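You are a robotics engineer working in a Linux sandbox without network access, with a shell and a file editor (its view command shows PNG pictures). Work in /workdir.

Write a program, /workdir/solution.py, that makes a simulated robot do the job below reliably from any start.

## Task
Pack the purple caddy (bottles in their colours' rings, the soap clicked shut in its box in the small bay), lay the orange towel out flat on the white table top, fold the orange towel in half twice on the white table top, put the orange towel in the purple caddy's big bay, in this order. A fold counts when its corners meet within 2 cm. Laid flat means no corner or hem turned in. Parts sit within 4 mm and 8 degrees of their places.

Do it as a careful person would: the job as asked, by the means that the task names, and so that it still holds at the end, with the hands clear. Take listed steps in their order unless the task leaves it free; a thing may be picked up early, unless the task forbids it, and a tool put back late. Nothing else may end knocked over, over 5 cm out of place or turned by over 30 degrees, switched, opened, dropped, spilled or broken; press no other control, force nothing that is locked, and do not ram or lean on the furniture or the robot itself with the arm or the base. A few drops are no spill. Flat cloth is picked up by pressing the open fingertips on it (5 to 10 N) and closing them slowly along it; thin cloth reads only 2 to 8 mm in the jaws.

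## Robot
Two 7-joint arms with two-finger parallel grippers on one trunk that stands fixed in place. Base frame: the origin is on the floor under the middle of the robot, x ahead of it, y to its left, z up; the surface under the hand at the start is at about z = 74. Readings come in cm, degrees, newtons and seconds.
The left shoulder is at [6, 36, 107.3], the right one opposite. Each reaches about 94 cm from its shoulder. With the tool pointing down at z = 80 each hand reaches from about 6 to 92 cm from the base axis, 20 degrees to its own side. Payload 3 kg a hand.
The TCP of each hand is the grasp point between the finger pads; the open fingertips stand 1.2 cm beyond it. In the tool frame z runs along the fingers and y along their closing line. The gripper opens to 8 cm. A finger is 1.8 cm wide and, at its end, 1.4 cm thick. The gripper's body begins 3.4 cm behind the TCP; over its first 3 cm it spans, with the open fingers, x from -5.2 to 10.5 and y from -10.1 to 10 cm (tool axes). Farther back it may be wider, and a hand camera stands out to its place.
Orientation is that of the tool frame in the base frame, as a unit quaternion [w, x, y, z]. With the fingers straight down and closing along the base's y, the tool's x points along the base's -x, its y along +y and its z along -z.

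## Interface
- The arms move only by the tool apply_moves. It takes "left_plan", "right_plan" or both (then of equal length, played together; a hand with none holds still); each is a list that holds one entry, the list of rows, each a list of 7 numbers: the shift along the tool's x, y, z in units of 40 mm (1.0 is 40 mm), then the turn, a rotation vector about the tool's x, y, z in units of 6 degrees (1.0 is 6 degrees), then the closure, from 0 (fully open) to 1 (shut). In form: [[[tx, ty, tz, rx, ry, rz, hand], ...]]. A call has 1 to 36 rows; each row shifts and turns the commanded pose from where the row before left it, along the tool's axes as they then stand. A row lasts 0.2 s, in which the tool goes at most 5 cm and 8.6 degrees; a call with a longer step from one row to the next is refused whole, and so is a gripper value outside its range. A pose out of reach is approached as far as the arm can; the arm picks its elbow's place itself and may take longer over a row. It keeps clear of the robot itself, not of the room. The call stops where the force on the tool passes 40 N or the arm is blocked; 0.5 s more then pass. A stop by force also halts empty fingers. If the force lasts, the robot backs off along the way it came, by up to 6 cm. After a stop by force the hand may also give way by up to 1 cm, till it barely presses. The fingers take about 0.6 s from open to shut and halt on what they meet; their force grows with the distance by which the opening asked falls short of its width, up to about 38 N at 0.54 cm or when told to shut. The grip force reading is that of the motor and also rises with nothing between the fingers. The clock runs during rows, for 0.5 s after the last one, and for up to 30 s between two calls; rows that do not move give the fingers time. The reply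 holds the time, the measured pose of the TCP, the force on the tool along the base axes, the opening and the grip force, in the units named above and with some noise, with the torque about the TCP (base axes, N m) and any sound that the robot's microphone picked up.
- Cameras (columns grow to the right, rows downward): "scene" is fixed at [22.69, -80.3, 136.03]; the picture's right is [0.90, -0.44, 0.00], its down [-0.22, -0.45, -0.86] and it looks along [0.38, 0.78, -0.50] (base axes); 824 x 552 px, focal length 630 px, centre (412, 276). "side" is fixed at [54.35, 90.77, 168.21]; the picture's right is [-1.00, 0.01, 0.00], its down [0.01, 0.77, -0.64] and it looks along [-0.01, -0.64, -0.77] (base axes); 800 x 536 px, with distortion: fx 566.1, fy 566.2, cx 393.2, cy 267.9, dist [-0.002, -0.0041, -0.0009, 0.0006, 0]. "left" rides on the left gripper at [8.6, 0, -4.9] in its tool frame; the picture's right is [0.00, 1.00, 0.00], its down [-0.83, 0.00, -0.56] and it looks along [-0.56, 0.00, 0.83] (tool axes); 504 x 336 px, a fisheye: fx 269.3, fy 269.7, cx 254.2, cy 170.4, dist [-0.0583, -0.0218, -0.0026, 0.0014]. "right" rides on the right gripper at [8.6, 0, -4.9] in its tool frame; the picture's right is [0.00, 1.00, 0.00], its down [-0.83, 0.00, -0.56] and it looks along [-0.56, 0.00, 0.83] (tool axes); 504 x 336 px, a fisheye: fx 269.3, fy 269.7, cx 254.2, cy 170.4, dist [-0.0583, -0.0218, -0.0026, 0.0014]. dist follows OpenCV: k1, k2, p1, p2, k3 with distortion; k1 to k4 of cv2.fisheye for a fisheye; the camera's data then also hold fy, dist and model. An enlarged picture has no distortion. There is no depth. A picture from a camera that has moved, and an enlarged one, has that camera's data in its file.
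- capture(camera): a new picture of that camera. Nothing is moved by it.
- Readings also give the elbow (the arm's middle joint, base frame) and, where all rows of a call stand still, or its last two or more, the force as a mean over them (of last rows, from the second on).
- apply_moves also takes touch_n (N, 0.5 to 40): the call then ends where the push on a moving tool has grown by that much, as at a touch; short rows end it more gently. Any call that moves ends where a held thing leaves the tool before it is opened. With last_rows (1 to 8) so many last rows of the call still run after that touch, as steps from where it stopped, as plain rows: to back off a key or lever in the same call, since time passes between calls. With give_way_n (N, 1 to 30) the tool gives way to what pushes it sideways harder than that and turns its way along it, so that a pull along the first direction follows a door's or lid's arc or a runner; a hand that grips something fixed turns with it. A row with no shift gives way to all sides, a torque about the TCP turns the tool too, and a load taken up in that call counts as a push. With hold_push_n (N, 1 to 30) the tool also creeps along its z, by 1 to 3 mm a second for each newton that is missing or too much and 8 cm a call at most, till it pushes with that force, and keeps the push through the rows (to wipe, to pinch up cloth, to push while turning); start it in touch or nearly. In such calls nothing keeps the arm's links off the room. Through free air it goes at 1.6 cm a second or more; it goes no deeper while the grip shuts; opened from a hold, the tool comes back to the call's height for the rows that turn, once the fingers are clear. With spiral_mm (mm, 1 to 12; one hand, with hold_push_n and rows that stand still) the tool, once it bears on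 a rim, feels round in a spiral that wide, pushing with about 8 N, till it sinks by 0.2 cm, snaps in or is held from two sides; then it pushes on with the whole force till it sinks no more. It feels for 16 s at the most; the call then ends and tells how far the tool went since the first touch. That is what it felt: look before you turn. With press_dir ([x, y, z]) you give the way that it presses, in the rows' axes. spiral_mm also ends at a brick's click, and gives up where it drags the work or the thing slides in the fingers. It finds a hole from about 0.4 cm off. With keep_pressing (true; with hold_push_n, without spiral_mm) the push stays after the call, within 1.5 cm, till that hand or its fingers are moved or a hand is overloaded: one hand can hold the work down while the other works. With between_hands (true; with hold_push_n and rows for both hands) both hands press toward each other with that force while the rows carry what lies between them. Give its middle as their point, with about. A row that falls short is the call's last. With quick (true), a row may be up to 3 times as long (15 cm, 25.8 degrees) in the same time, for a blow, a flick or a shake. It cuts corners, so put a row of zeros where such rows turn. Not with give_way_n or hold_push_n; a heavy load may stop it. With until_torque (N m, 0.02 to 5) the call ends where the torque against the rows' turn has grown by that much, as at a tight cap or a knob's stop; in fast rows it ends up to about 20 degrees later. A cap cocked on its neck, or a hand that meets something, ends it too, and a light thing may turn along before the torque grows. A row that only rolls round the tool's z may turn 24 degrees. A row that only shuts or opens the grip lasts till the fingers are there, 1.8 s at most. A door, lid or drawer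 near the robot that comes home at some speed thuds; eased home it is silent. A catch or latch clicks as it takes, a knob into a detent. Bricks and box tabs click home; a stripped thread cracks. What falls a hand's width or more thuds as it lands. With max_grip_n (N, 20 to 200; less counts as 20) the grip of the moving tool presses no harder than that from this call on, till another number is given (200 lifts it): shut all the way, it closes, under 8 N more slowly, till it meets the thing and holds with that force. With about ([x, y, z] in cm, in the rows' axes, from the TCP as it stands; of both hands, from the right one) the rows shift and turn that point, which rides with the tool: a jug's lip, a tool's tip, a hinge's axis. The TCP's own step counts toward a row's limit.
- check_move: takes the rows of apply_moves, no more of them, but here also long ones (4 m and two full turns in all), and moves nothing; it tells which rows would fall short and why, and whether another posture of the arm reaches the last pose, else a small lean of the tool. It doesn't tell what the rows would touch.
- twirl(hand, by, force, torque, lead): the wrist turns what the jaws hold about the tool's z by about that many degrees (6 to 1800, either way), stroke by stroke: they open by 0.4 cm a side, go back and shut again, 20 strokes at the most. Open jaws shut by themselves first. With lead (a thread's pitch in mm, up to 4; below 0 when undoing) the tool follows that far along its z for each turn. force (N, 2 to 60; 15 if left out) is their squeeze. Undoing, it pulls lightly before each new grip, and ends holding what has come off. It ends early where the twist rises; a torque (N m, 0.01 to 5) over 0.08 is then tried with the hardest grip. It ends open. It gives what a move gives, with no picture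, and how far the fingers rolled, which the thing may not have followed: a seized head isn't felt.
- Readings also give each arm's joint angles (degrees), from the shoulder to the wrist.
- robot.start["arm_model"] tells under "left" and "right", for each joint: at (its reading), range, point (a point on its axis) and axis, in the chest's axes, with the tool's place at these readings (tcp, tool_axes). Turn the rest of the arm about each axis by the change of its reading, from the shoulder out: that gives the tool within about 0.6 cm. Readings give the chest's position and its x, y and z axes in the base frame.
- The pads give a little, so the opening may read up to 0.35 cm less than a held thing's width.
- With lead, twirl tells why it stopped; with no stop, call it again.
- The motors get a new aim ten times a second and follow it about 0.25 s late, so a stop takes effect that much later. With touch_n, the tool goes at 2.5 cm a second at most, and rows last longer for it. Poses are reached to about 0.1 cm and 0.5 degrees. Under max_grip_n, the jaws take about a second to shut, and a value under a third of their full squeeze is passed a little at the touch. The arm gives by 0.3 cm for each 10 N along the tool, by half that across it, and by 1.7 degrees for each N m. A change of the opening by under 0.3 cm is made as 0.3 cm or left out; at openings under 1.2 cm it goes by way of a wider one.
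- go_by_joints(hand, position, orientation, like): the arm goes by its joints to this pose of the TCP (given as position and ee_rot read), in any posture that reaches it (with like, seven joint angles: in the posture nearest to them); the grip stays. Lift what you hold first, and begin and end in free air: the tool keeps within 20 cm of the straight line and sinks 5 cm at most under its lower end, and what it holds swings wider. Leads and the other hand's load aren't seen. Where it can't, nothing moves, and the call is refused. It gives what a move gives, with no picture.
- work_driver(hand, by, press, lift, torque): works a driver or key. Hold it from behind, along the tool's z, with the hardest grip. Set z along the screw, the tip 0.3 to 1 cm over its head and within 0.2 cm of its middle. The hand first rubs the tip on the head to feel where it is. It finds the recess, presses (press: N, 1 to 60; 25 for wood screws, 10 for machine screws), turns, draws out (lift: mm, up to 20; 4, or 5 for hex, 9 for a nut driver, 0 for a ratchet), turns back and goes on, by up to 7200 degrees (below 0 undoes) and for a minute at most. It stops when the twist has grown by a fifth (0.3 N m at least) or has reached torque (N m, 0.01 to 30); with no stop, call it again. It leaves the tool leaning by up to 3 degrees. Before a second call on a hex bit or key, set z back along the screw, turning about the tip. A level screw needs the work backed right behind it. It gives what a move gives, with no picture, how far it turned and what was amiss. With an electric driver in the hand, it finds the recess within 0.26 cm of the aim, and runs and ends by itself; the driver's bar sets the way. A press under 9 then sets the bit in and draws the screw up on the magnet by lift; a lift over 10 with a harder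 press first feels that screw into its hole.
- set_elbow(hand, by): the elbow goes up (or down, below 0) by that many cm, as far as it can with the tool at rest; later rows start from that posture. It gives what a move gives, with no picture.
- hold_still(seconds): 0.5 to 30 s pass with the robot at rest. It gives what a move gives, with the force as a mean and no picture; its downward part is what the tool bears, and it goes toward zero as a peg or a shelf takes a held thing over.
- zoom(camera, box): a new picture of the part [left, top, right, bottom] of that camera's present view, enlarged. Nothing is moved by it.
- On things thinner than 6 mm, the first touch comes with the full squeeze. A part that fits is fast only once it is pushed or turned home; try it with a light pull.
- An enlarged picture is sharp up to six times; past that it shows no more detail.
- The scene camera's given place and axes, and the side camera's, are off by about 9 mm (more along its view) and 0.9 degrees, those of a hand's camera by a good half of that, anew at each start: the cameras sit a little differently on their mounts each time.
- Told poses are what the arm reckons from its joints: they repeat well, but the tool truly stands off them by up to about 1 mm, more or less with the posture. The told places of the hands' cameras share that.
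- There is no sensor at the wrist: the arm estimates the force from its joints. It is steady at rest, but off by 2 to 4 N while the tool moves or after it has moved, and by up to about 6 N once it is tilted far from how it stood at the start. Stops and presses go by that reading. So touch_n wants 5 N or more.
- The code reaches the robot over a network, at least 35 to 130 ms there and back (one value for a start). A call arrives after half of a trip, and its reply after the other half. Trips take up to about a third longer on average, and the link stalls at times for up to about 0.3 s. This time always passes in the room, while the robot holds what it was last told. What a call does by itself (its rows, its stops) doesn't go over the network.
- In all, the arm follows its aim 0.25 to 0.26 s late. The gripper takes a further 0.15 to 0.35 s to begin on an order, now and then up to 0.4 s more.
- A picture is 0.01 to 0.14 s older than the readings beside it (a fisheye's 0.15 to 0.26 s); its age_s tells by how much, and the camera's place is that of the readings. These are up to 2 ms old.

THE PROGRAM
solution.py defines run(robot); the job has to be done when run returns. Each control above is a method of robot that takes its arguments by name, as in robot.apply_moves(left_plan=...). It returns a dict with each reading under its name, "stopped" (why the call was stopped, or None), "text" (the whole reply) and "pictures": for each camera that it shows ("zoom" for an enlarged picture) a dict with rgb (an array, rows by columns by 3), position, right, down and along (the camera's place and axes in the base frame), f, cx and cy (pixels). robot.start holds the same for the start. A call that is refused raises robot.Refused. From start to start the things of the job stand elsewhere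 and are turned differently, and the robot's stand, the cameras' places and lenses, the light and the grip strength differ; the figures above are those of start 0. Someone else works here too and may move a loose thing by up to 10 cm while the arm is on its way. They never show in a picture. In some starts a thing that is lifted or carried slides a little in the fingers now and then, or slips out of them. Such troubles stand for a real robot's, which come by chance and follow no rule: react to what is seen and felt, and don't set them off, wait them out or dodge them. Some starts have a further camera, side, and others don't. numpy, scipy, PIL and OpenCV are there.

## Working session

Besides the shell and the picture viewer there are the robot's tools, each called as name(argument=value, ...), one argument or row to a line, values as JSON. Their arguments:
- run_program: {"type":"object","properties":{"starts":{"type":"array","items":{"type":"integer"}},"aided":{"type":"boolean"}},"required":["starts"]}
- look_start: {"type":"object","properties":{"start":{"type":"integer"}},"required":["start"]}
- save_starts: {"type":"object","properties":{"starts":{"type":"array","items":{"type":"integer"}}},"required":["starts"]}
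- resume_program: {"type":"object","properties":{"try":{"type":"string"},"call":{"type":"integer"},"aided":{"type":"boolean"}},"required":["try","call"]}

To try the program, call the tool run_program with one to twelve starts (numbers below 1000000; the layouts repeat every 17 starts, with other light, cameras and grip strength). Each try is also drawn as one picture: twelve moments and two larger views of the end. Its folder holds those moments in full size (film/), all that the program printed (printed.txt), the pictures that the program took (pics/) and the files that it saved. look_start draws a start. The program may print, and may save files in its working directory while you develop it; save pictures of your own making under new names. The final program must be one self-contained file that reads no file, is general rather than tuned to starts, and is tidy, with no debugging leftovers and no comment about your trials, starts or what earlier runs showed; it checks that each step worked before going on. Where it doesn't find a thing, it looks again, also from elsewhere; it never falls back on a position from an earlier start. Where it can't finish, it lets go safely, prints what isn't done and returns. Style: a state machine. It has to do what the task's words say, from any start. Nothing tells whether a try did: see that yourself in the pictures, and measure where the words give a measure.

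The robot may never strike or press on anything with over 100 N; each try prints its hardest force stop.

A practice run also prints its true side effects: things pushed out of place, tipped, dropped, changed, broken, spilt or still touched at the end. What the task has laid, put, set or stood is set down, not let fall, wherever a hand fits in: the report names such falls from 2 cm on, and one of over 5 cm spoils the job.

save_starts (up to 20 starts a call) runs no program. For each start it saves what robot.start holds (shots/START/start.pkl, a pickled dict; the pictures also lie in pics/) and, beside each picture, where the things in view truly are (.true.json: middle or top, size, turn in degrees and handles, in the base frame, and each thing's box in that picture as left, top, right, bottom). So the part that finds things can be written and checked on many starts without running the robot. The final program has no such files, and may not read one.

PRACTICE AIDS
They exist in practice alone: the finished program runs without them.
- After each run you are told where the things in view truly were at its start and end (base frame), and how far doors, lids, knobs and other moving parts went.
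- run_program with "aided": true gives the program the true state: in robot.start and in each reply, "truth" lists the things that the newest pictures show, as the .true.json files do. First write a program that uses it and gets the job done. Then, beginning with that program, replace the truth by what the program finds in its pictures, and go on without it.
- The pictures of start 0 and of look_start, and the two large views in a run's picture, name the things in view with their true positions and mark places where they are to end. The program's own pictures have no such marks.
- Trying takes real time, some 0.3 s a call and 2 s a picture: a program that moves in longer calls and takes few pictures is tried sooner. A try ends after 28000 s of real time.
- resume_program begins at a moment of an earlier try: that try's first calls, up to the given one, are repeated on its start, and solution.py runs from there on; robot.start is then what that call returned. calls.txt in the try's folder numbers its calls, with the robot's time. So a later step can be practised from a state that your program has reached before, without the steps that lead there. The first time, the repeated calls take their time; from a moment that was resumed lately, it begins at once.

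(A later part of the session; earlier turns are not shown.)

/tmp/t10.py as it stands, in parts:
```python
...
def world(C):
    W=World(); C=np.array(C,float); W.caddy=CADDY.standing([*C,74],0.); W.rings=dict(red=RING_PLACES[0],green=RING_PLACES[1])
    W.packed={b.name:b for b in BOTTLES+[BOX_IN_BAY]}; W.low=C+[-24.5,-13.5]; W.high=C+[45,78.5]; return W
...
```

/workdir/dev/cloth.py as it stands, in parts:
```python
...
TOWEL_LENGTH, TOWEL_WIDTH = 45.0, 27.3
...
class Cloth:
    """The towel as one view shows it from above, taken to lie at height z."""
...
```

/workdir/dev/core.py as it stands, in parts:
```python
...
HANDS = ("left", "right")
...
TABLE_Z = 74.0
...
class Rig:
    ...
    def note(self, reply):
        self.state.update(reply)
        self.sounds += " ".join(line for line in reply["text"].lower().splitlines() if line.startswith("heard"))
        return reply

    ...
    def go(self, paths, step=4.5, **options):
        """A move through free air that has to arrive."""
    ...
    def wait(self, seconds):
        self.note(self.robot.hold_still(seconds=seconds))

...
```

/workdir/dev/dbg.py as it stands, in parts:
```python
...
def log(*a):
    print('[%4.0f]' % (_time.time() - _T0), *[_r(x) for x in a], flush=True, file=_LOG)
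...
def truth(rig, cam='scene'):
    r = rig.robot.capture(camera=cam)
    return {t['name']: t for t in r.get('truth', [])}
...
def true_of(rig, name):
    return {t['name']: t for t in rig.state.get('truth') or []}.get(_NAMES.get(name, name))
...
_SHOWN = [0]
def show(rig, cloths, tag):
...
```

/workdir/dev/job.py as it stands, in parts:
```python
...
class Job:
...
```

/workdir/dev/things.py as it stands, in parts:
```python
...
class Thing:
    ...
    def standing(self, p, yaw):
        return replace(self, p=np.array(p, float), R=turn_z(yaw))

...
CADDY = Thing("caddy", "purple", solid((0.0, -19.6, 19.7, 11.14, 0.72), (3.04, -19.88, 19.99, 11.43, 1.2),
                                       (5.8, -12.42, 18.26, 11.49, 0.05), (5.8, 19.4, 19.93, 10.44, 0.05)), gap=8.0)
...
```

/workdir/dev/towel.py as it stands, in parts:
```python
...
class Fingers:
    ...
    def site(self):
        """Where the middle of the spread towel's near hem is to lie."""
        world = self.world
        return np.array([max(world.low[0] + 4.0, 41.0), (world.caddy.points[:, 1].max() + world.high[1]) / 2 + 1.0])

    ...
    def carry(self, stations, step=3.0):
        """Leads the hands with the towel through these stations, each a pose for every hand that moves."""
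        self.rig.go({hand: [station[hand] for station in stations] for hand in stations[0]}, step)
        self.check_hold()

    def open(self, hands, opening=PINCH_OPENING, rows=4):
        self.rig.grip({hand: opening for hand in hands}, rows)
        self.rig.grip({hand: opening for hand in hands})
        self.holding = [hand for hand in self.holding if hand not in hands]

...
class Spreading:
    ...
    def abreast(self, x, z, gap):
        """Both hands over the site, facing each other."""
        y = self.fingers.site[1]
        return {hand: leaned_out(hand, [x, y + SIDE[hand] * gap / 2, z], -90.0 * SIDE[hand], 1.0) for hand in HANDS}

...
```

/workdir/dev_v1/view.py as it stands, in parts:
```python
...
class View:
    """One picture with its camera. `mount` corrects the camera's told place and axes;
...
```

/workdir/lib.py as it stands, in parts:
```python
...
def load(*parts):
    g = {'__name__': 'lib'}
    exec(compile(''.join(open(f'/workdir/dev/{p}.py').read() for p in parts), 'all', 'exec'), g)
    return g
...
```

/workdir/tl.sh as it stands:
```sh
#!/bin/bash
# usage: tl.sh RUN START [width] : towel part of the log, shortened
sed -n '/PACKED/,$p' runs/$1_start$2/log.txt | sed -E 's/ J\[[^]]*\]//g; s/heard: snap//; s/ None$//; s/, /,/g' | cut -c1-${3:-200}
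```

View /tmp/m.png

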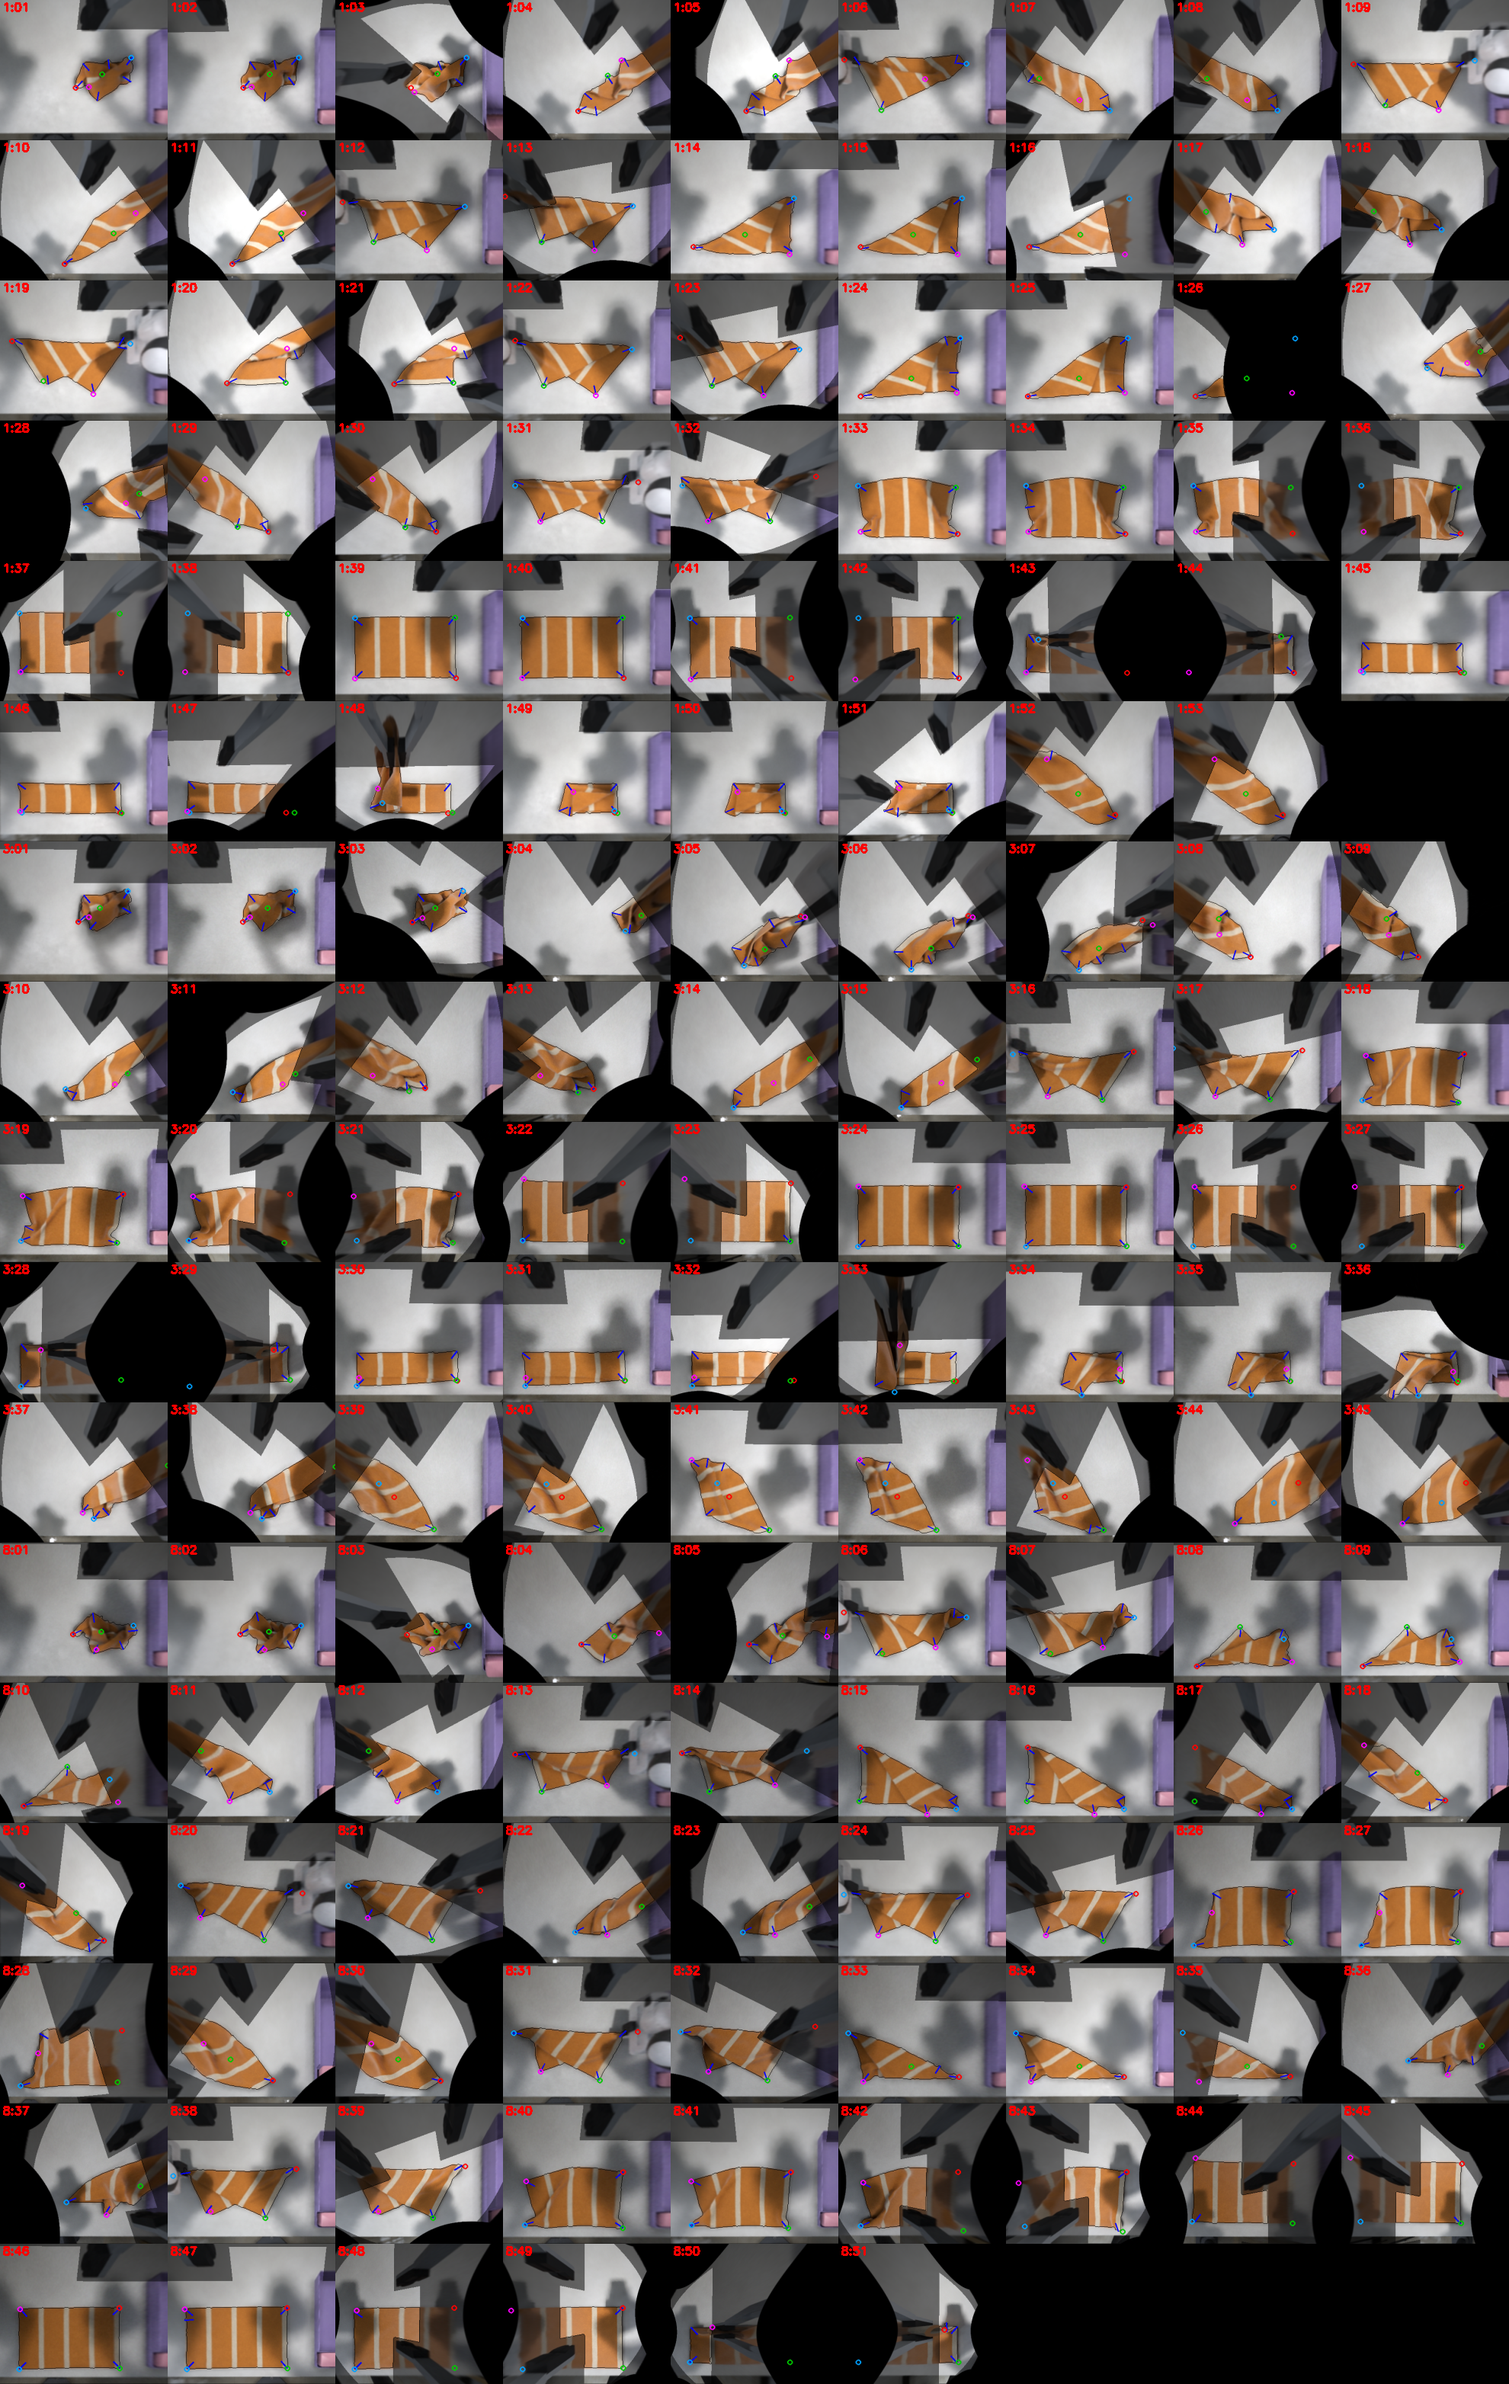

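```bash
cd /workdir; cat > /tmp/z.py <<'E'
import cv2,sys,glob,numpy as np
ims=[]
for a in sys.argv[2:]:
    s,k=a.split(':')
    f=glob.glob(f'runs/{sys.argv[1]}_start{s}/t{int(k):02d}_*.png')[0]
    im=cv2.imread(f)[130:360,40:380]
    im=cv2.resize(im,None,fx=1.7,fy=1.7,interpolation=cv2.INTER_CUBIC); cv2.putText(im,a,(3,20),0,0.7,(0,0,255),2); ims.append(im)
while len(ims)%3: ims.append(ims[0]*0)
cv2.imwrite('/tmp/m.png',np.vstack([np.hstack(ims[k:k+3]) for k in range(0,len(ims),3)]))
E
cp /tmp/z.py tz.py; python3 tz.py 041 15:6 15:10 15:20 15:23 15:24 1:19 6:9 6:12 6:13 1:9 8:26 8:20;  for s in 0 7 3; do echo "=== $s"; ./tl.sh 041 $s 260 | grep -E "SETBACK|stretched|trailing|pinched|tips" | head -8; done; ./tl.sh 041 8 400 | grep -E "tips|trailing \["
```

```text
=== 0
[ 271]    tips [[[71.12,19.45],0.27],[[70.52,-1.75],0.27],[[58.52,23.65],0.28],[[53.52,15.05],0.29],[[58.32,0.05],0.3]] hem
[ 299] pinched 319.9 l [61.19,20.34,76.03] F[0.6,-2.0,2.0] w1.05 
[ 351]    trailing 44.0 [[[53.12,33.85],0.27],[[52.92,42.05],0.38],[[67.12,37.45],0.41]] [17.79,11.26,6.67]
[ 404]    trailing 24.0 [[[36.72,15.25],0.25],[[45.72,13.85],0.36],[[55.52,18.85],0.39],[[60.92,28.45],0.39],[[62.52,42.85],0.25]] [22.47,18.34,8.54,-2.4,-15.01]
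[ 410] SETBACK the right hand did not get to [40.1 17.3 93. ]: None 374.0 l [54.98,29.75,82.1] F[1.0,-1.1,0.7] w0.95 r [40.14,13.04,96.41] F[-0.7,-0.4,2.1] w8.0 
[ 481]    trailing 24.0 [[[36.92,15.45],0.27],[[46.52,12.85],0.28],[[52.12,16.05],0.39],[[55.52,22.45],0.37],[[62.12,29.45],0.39],[[64.52,38.25],0.36],[[62.52,42.85],0.24]] [22.19,18.68,12.81,5.63,-3.91,-12.45,-15.01]
[ 488] SETBACK the right hand did not get to [40.2 17.7 93. ]: None 406.0 l [54.99,29.78,82.07] F[0.0,-0.4,0.4] w0.95 r [40.18,13.21,96.41] F[-0.1,0.2,0.2] w8.0 
[ 551]    trailing 24.0 [[[35.92,17.05],0.3],[[50.92,13.45],0.33],[[55.92,22.25],0.33],[[41.92,31.25],0.39],[[62.32,29.65],0.39],[[61.92,42.85],0.26]] [21.48,15.62,5.55,6.46,-4.19,-14.66]
=== 7
[ 238]    tips [[[63.16,19.46],0.22],[[68.76,-6.94],0.28],[[75.16,16.06],0.29],[[58.16,-2.54],0.33],[[60.16,15.26],0.34],[[57.36,10.86],0.35],[[70.76,3.46],0.4],[[57.96,2.86],0.4]] hem
[ 263] pinched 318.9 l [65.58,15.99,75.74] F[-0.1,-0.2,1.4] w1.37 
[ 321]    trailing 44.0 [[[52.56,29.86],0.35],[[49.96,35.86],0.39],[[60.36,28.86],0.38]] [18.05,14.7,14.29]
[ 385]    trailing 24.05 [[[42.96,7.46],0.37],[[37.96,19.66],0.37],[[51.36,9.66],0.4],[[58.16,13.46],0.32],[[68.36,26.86],0.36],[[68.96,35.26],0.28],[[63.56,39.46],0.3]] [21.87,14.91,15.17,8.11,-8.73,-15.89,-16.13]
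[ 393] SETBACK the right hand did not get to [43.4 11.4 93. ]: None 371.7 l [56.59,24.51,82.19] F[-0.9,-0.1,-0.2] w1.22 r [42.72,8.11,95.85] F[0.9,-1.2,-1.1] w8.02 
[ 455]    trailing 24.05 [[[44.76,6.86],0.31],[[37.16,14.46],0.36],[[39.56,19.66],0.4],[[59.16,13.86],0.31],[[66.16,25.46],0.37],[[63.36,40.06],0.24],[[67.96,35.46],0.31]] [21.3,19.59,13.97,7.2,-6.3,-16.5,-15.46]
[ 462] SETBACK the right hand did not get to [43.3 10.6 93. ]: None 401.1 l [56.54,24.46,82.36] F[0.2,-0.2,1.0] w1.22 r [42.74,8.07,95.4] F[-0.5,-0.8,-0.3] w8.02 
[ 534]    trailing 24.05 [[[44.36,6.86],0.31],[[37.56,18.06],0.39],[[57.76,14.46],0.3],[[67.16,26.06],0.36],[[68.56,36.66],0.25],[[63.76,39.86],0.28]] [21.54,16.44,7.53,-7.38,-16.79,-16.57]
=== 3
[ 282]    tips [[[72.71,-1.54],0.24],[[86.91,-24.74],0.27],[[85.31,-3.94],0.3],[[68.51,-9.74],0.31],[[77.11,-24.74],0.32]] hem
[ 305] pinched 391.3 r [74.54,-5.2,76.15] F[1.3,2.9,0.4] w1.25 
[ 366]    trailing 44.0 [[[76.91,-16.54],0.3],[[67.51,-24.14],0.39]] [13.58,12.92]
[ 417]    trailing 24.0 [[[53.11,0.66],0.38],[[61.11,5.06],0.33],[[52.51,-6.74],0.39],[[61.31,-19.54],0.4],[[73.91,-11.74],0.39],[[73.51,-27.34],0.3]] [21.46,20.34,15.81,0.28,-0.77,-13.18]
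[ 422] SETBACK the left hand did not get to [56.6 -1.3 93. ]: None 446.4 l [55.0,0.57,95.08] F[-0.9,-1.3,-1.0] w8.0 r [66.29,-16.21,82.13] F[-0.8,-1.0,0.5] w0.7 
[ 471]    trailing 24.0 [[[59.11,7.66],0.31],[[51.11,-0.14],0.28],[[53.51,-9.34],0.33],[[60.91,-19.34],0.39],[[74.71,-18.94],0.38],[[75.91,-27.34],0.25]] [23.62,21.98,13.12,0.68,-7.08,-14.59]
[ 504] pinched 488.2 l [58.91,3.7,76.02] F[-2.1,-1.3,0.8] w0.95 
[ 523] stretched 27.5 495.0 l [49.9,15.01,110.01] F[-0.7,-5.2,-1.8] w0.88 r [49.84,-12.51,110.02] F[-1.6,3.8,0.4] w0.65  stopped in row 10 (left hand): the force on the tool changed by as much as was asked; the 
[ 287]    tips [[[61.54,-17.41],0.27],[[67.74,2.59],0.28],[[57.74,9.99],0.3],[[49.34,1.99],0.31],[[51.14,-13.41],0.33]] hem
[ 437]    trailing [[[52.14,-1.21],0.29,37.33],[[48.14,25.79],0.37,19.96]]
[ 522]    tips [[[43.14,32.99],0.16],[[45.14,-10.41],0.28],[[60.94,13.19],0.28],[[59.94,-4.81],0.29],[[52.94,-8.21],0.37]] hem
[ 696]    trailing [[[49.94,25.39],0.29,39.91],[[53.14,-4.21],0.3,15.08]]
[ 793]    tips [[[42.94,-11.41],0.27],[[69.74,32.99],0.27],[[45.54,33.59],0.27],[[39.94,2.59],0.31],[[47.94,-10.61],0.35]] hem
[1037]    trailing [[[46.14,-0.81],0.27,22.86],[[56.54,27.99],0.3,40.13]]
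[1307]    trailing [[[48.74,24.99],0.29,19.72],[[45.94,-1.41],0.3,40.33]]
[1427]    tips [[[43.54,34.39],0.16],[[45.34,-10.01],0.26],[[68.34,-11.01],0.3],[[67.34,25.39],0.38]] hem
[1652]    trailing [[[50.14,25.79],0.27,40.19],[[46.14,-0.61],0.28,22.95]]
[1751]    tips [[[47.34,-11.21],0.17],[[67.54,37.99],0.21],[[45.74,31.59],0.25],[[52.74,-3.21],0.37]] hem
[1907]    trailing [[[47.54,-1.61],0.29,39.7],[[49.54,25.39],0.37,18.83]]
```

View /tmp/m.png

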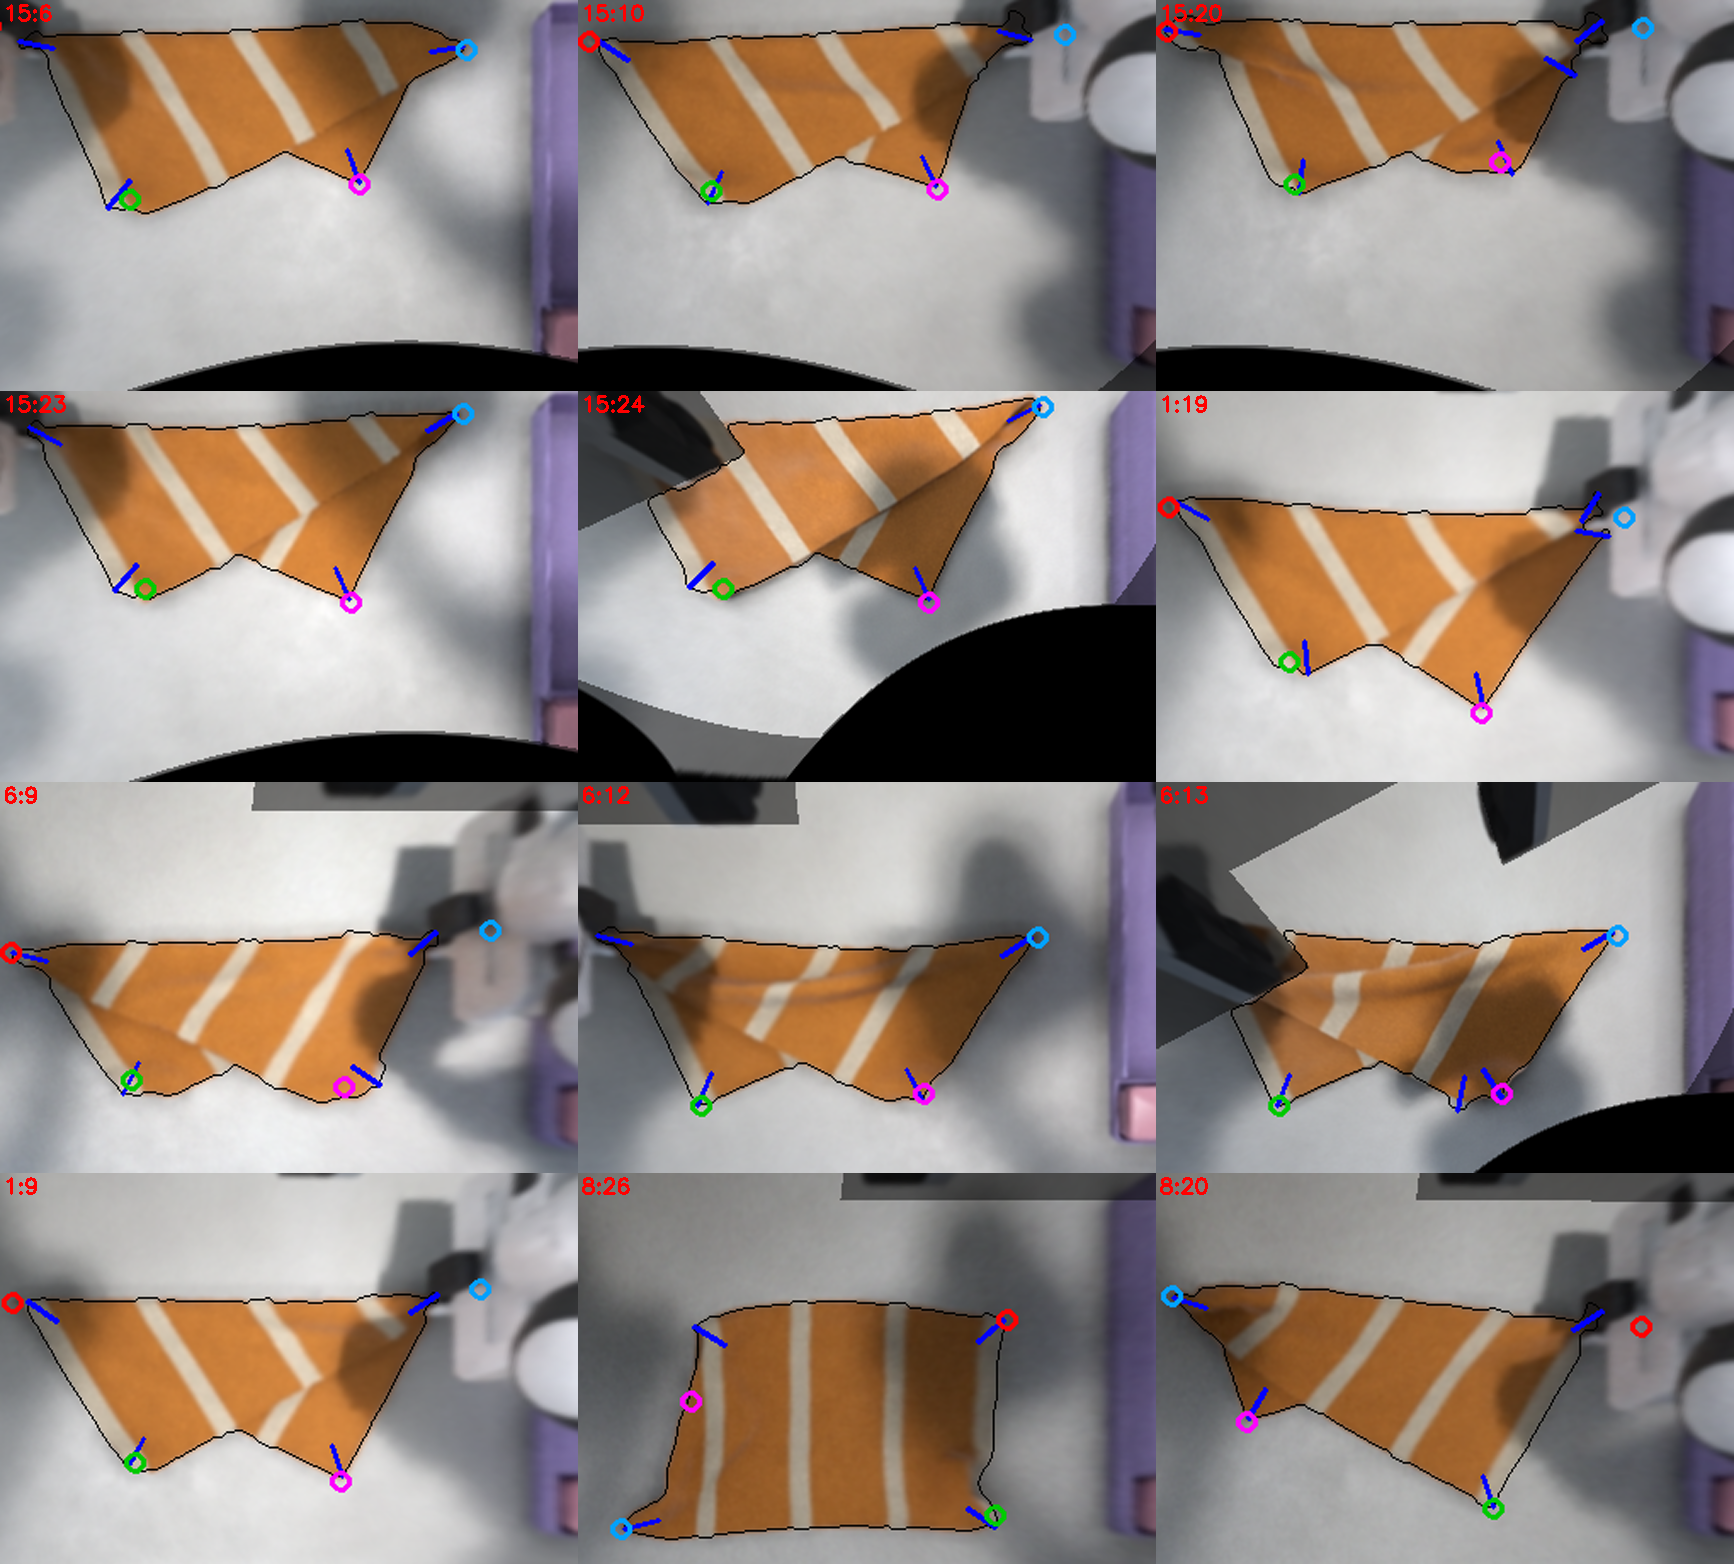

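```bash
cd /workdir; cat dev/x_run2.py; cat build.sh; grep -n " 58[0-9]\.\| 41[0-4]\." runs/041_start15/calls.txt | head -20; head -5 runs/041_start15/calls.txt; grep -n " 46[3-7]\." runs/041_start10/calls.txt
```

```text
def run(robot):
    rig = Rig(robot); h='left'
    rig.opening[h] = 0.
    base = rig.pose(h)
    load = Load.of(LID.standing(base.p - UP*2.16 + [-.05,-.02,0], base.yaw), Pose(base.p, base.yaw))
    def show(tag):
        T = truth(rig, h); q = rig.pose(h)
        log(tag, 'z', q.p[2], 'F', rig.force(h), 'lid', T['soap box lid']['centre'], T['soap box lid']['yaw'], T['soap box lid']['tilt'], 'box', T['soap box']['centre'], T['soap box']['yaw'], T['soap box']['tilt'], T.get('soap bar', {}).get('centre'), rig.sounds)
        return T['soap box']
    box = show('start')
    corner = np.array([4.1, 2.5, 0.0])
    for k, (ex, ey, eyaw, ez) in enumerate([(.12,.12,-1.5,0),(-.12,.12,-1.5,0),(-.12,-.12,-1.5,0),(.12,-.12,-1.5,0),(.12,-.12,1.5,0),(.12,.12,1.5,0),(.1,.1,1.,.12),(.1,-.1,-1.,-.12),(0,.1,-2,-.1),(0,0,-2,.1),(.2,0,0,0),(.2,0,0,0),(0,.2,0,0),(0,.2,0,0)]):
        s = 1 if k % 2 == 0 else -1
        yaw = base.yaw + wrap(box['yaw'] - base.yaw, 180.) + eyaw + 180*(s<0)
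        goal = LID.standing(at(np.array(box['centre'][:2]) + [ex, ey], TABLE_Z + 3.2 + ez), yaw)
        def tilted(dx, dy, dz, rise):
            R = goal.R @ turn(np.degrees([-rise / 5.0, rise / 8.2, 0.0]))
            p = goal.place(corner + [dx, dy, dz]) - R @ corner
            Rt = R @ turn_z(180*(s<0)) @ load.thing.R.T
            return Pose.of(p - Rt @ load.thing.p, Rt)
        q = tilted(.3, .3, 1.3, 1.0)
        rig.move({h: q}); rig.settle(h, q)
        path = [tilted(*a) for a in [(.3,.3,.0,1.), (.3,.3,.0,1.), (0.05,0.05,.0,.95), (0.,0.,.05,.6), (-.4,0,.05,.55), (-.4,-.4,.05,.55), (-.6,-.4,.05,.45), (-.6,-.7,.05,.4), (-.8,-.7,.05,.3), (-.8,-.95,.05,.2), (-.9,-1.05,.1,.0)]]
        s1 = rig.move({h: path}, 0.17, touch_n=16.)
        s2 = rig.move({h: rig.aim[h].raised(-0.8)}, 0.2, touch_n=6.)
        show(f'{ex} {ey} {eyaw} {ez} {s1 and s1[:20]}')
        rig.move({h: Pose(at(rig.aim[h].p, base.p[2]+.6), rig.aim[h].yaw)})
        box = truth(rig, h)['soap box']
#!/bin/bash
# usage: build.sh part...   (development build with logging)
cd /workdir; f=""; for p in "$@"; do f="$f dev/$p.py"; done
cat $f > solution.py && python3 -m py_compile solution.py && wc -l solution.py
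205:205 413.2 s apply_moves
271:271 582.6 s apply_moves
272:272 588.4 s apply_moves
1 3.0 s apply_moves
2 4.1 s hold_still
3 4.2 s capture
4 7.2 s apply_moves
5 8.2 s hold_still
219:219 465.7 s apply_moves
```

```bash
cd /workdir; cat > dev/x_lay.py <<'E'

def setup(robot, folder):
    job = Job(robot); rig, world = job.rig, job.world
    rig.mounts, world.low, world.high, p, yaw, world.rings = _pickle.load(open(f'/workdir/runs/{folder}/world.pkl', 'rb'))
    world.caddy = CADDY.standing(p, yaw); world.loose = {}; world.towel = []
    job.surveyed = job.clicked = job.packed = True
    job.fingers.holding = [h for h in HANDS if rig.opening[h] == 0.0]
    return job

def run(robot):
    job = setup(robot, '041_start15'); rig, sp, f = job.rig, job.spreading, job.fingers
    middle = f.site[0] + TOWEL_WIDTH / 2
    V = {'old': (((-18.5, 28.0), (-11.5, 23.0), (6.5, 4.6), (10.5, 3.1)), 2.0),
         'oldfast': (((-18.5, 28.0), (-11.5, 23.0), (6.5, 4.6), (10.5, 3.1)), 4.5),
         'shallow': (((-20, 27.0), (-4, 20.5), (10., 4.6), (13., 3.1)), 2.0),
         'shallowfast': (((-20, 27.0), (-4, 20.5), (10., 4.6), (13., 3.1)), 4.5),
         'even': (((-20, 26.0), (13., 3.1)), 2.0),
         'evenfast': (((-20, 26.0), (13., 3.1)), 4.5),
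         'lowstart': (((-20, 23.0), (-8, 20.0), (10., 4.6), (13., 3.1)), 3.0)}
    for rep in range(2):
      for name, (path, step) in V.items():
        rig.go(sp.abreast(middle - 16, 110., 46.5)); rig.wait(1.5)
        rig.go(sp.abreast(middle + path[0][0], TABLE_Z + path[0][1], 44.), 2.0); rig.wait(1.0)
        hang = truth(rig)['orange towel']['own_corners']
        f.carry([sp.abreast(middle + far, TABLE_Z + h, 44.) for far, h in path[1:]], step)
        rig.wait(0.5)
        pic = rig.note(robot.capture(camera='scene'))['pictures']['scene']
        c = Cloth(View(pic), job.world.low, job.world.high); show(rig, [c], 'close')
        t = np.array(true_of(rig, 'orange towel')['own_corners'])
        log(name, _SHOWN[0], 'hang', np.array(hang)[[1, 3]] - [middle + path[0][0], 0, 74], 'out', middle + path[-1][0] - t[[1, 3], 0], t[[1, 3], 2])
E
./build.sh core view things plan world hands survey packing cloth towel dbg job x_lay; sed -n 1,60p dev/world.py
```

```text
2262 solution.py


# --------------------------------------------------------------- the table

HANDY = np.array([48.0, 0.0, TABLE_Z])       # both hands reach this part of the table with ease


class World:
    """Where the table and the things on it were last seen."""

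    def __init__(self):
        self.low, self.high = np.array([15.0, -90.0]), np.array([115.0, 90.0])
        self.caddy = None
        self.rings = {}               # colour: place in the caddy
        self.loose = {}               # name: thing that is not in its place yet
        self.packed = {}              # name: thing that is in the caddy
        self.towel = []               # clouds of points round the towel

    def goal(self, thing):
        """The thing as it is to stand in the end."""
        if thing.round:
            return thing.standing(self.caddy.place(self.rings[thing.colour]), 0.0)
        if thing.name == BOX.name:
            return thing.standing(self.caddy.place(SMALL_BAY), self.caddy.yaw + 90.0)
        box = self.loose[BOX.name]
        return thing.standing(box.place(UP * (SOAP_SEAT if thing.name == SOAP.name else LID_SEAT)), box.yaw)

    def things(self, *but):
        every = list(self.loose.values()) + [self.goal(thing) for thing in self.packed.values()]
        return [thing for thing in every if thing.name not in but]

    def lookalikes(self, thing):
        """What else has this thing's colour and is not right under or over it."""
        rings = [Thing("ring", colour, RING, p=self.caddy.place(place)) for colour, place in self.rings.items()]
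        return [other for other in self.things(thing.name) + rings
                if other.colour == thing.colour and norm((other.centre - thing.centre)[:2]) > 2.0]

    def obstacles(self, *but):
        clouds = [self.caddy.place(part) for part in CADDY_PARTS]
        for thing in self.things(*but):
            clouds += [thing.points] if thing.cap is None else [thing.points, thing.place(thing.cap)]
        return Obstacles(clouds + self.towel, self.high[1])

    def grid(self, cell):
        """Places all over the table, and how far each is from its edge."""
        x, y = (np.arange(low + cell, high - cell, cell) for low, high in zip(self.low, self.high))
        places = lattice(x, y).reshape(len(x), len(y), 2)
        return places, np.minimum(places - self.low, self.high - places).min(axis=2)

    def free_spots(self, thing, near):
        """Places on the table with room round them, those close to `near` first."""
        places, inside = self.grid(3.0)
        spots = places[inside > 7.0]
        gaps = self.obstacles(thing.name).beside(spots).min(axis=1).clip(max=10.0)
        cost = np.linalg.norm(spots - near[:2], axis=1) - 3.0 * gaps
        return [at(spots[k], TABLE_Z) for k in np.argsort(cost) if gaps[k] > thing.size[0] / 2 + 2.0]

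    def low_way(self, hand, thing, start, end):
        """A way for a carried thing that keeps off the table's edge and goes round what it would have to pass over."""
        places, inside = self.grid(2.0)
```

resume_program(
  try="041_start15",
  call=205,
  aided=true,
)

```text
start 15: the program ran to its end; ended at 602 s after 112 calls; force stops 0; side effects: bc towel is still touched; picture: runs/042_start15/film.png
truly, at the start (base frame, cm): soap box middle [51.3, 28.7, 75.8], turned -12.0 degrees; soap bar middle [67.0, 23.4, 75.7], turned 162.0 degrees; shampoo bottle middle [27.6, 28.4, 79.5], turned 68.0 degrees; rinse bottle middle [29.6, 18.4, 79.5], turned -133.0 degrees; soap box lid middle [57.6, 16.2, 75.3], turned -97.0 degrees; orange towel middle [46.7, -7.3, 76.3], its own corners [[46.5, 5.0, 75.7], [47.6, -6.4, 74.3], [49.7, -22.5, 75.0], [46.2, 2.1, 77.8]], 25% lying open; white table top top [58.5, -7.5, 74.0], turned -90.0 degrees; purple caddy's big bay top [51.4, -40.0, 74.5], turned -90.0 degrees; floor fan vanes middle [58.8, 61.8, 99.0], turned to 0.0 degrees (shut 0.0, open 180.0); bath caddy middle [48.0, -40.0, 76.9], turned -90.0 degrees
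truly, at the end (base frame, cm): soap box middle [31.8, -33.8, 76.3], turned 90.0 degrees; soap bar middle [31.9, -34.1, 77.4], turned -90.0 degrees; shampoo bottle middle [31.8, -41.8, 80.0], turned 80.0 degrees; rinse bottle middle [31.8, -48.2, 80.0], turned -156.0 degrees; soap box lid middle [31.8, -33.8, 78.9], turned 90.0 degrees; orange towel middle [62.6, 5.8, 75.1], its own corners [[68.7, 31.9, 78.4], [47.5, 19.9, 74.3], [67.6, -19.7, 75.1], [51.5, -8.6, 74.3]], 54% lying open; white table top top [58.5, -7.5, 74.0], turned -90.0 degrees; purple caddy's big bay top [51.5, -40.0, 74.5], turned -90.0 degrees; bath caddy middle [48.1, -40.0, 76.9], turned -90.0 degrees; floor fan vanes middle [58.8, 61.8, 99.0], turned to 0.0 degrees (shut 0.0, open 180.0)
truly, parts that move: floor fan vanes turns from 0 (shut) to 180 (open) degrees: 0 at the start, 0 to 0 on the way, 0 at the end
```

```bash
cd /workdir; cat runs/042_start15/log.txt; python3 tz.py 042 15:1 15:2 15:3 15:4 15:5 15:6 15:7 15:8 15:9 15:10 15:11 15:12
```

```text
[ 457] old 1 hang [[0.75, 19.0, 6.8], [2.65, -8.8, 10.9]] out [21.05, 15.25] [74.3, 74.3]
[ 509] oldfast 2 hang [[-0.95, 19.1, 6.4], [1.95, -8.7, 10.8]] out [16.45, 15.45] [74.3, 74.3]
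[ 561] shallow 3 hang [[-1.35, 19.2, 5.3], [1.45, -8.7, 9.7]] out [21.05, 16.05] [74.3, 74.3]
[ 600] shallowfast 4 hang [[-1.45, 19.2, 5.3], [1.85, -8.7, 9.9]] out [17.25, 10.45] [74.3, 74.3]
[ 645] even 5 hang [[-1.45, 19.2, 4.5], [2.75, -8.5, 9.7]] out [20.85, 16.05] [74.3, 74.3]
[ 683] evenfast 6 hang [[-0.75, 19.2, 4.6], [1.95, -8.6, 9.0]] out [20.75, 16.15] [74.3, 74.3]
[ 717] lowstart 7 hang [[-0.95, 19.2, 1.7], [1.85, -8.5, 6.0]] out [20.65, 16.15] [74.3, 74.3]
[ 753] old 8 hang [[-0.85, 19.1, 6.7], [1.95, -8.5, 11.1]] out [20.65, 13.25] [74.3, 74.3]
[ 788] oldfast 9 hang [[-0.95, 19.1, 6.7], [1.95, -8.5, 11.2]] out [20.35, 16.25] [74.3, 74.3]
[ 830] shallow 10 hang [[-2.15, 19.1, 5.6], [1.55, -8.5, 10.1]] out [20.25, 11.55] [74.3, 74.3]
[ 868] shallowfast 11 hang [[-1.85, 19.1, 5.6], [2.05, -8.3, 10.7]] out [17.75, 9.45] [74.3, 74.5]
[ 912] even 12 hang [[-1.15, 19.3, 5.2], [2.25, -8.2, 9.9]] out [20.25, 16.25] [74.3, 74.3]
[ 948] evenfast 13 hang [[-1.75, 19.2, 4.7], [1.45, -8.6, 9.0]] out [20.15, 16.15] [74.3, 74.3]
[ 987] lowstart 14 hang [[-1.65, 19.2, 1.8], [1.45, -8.6, 6.1]] out [20.15, 16.15] [74.3, 74.3]
```

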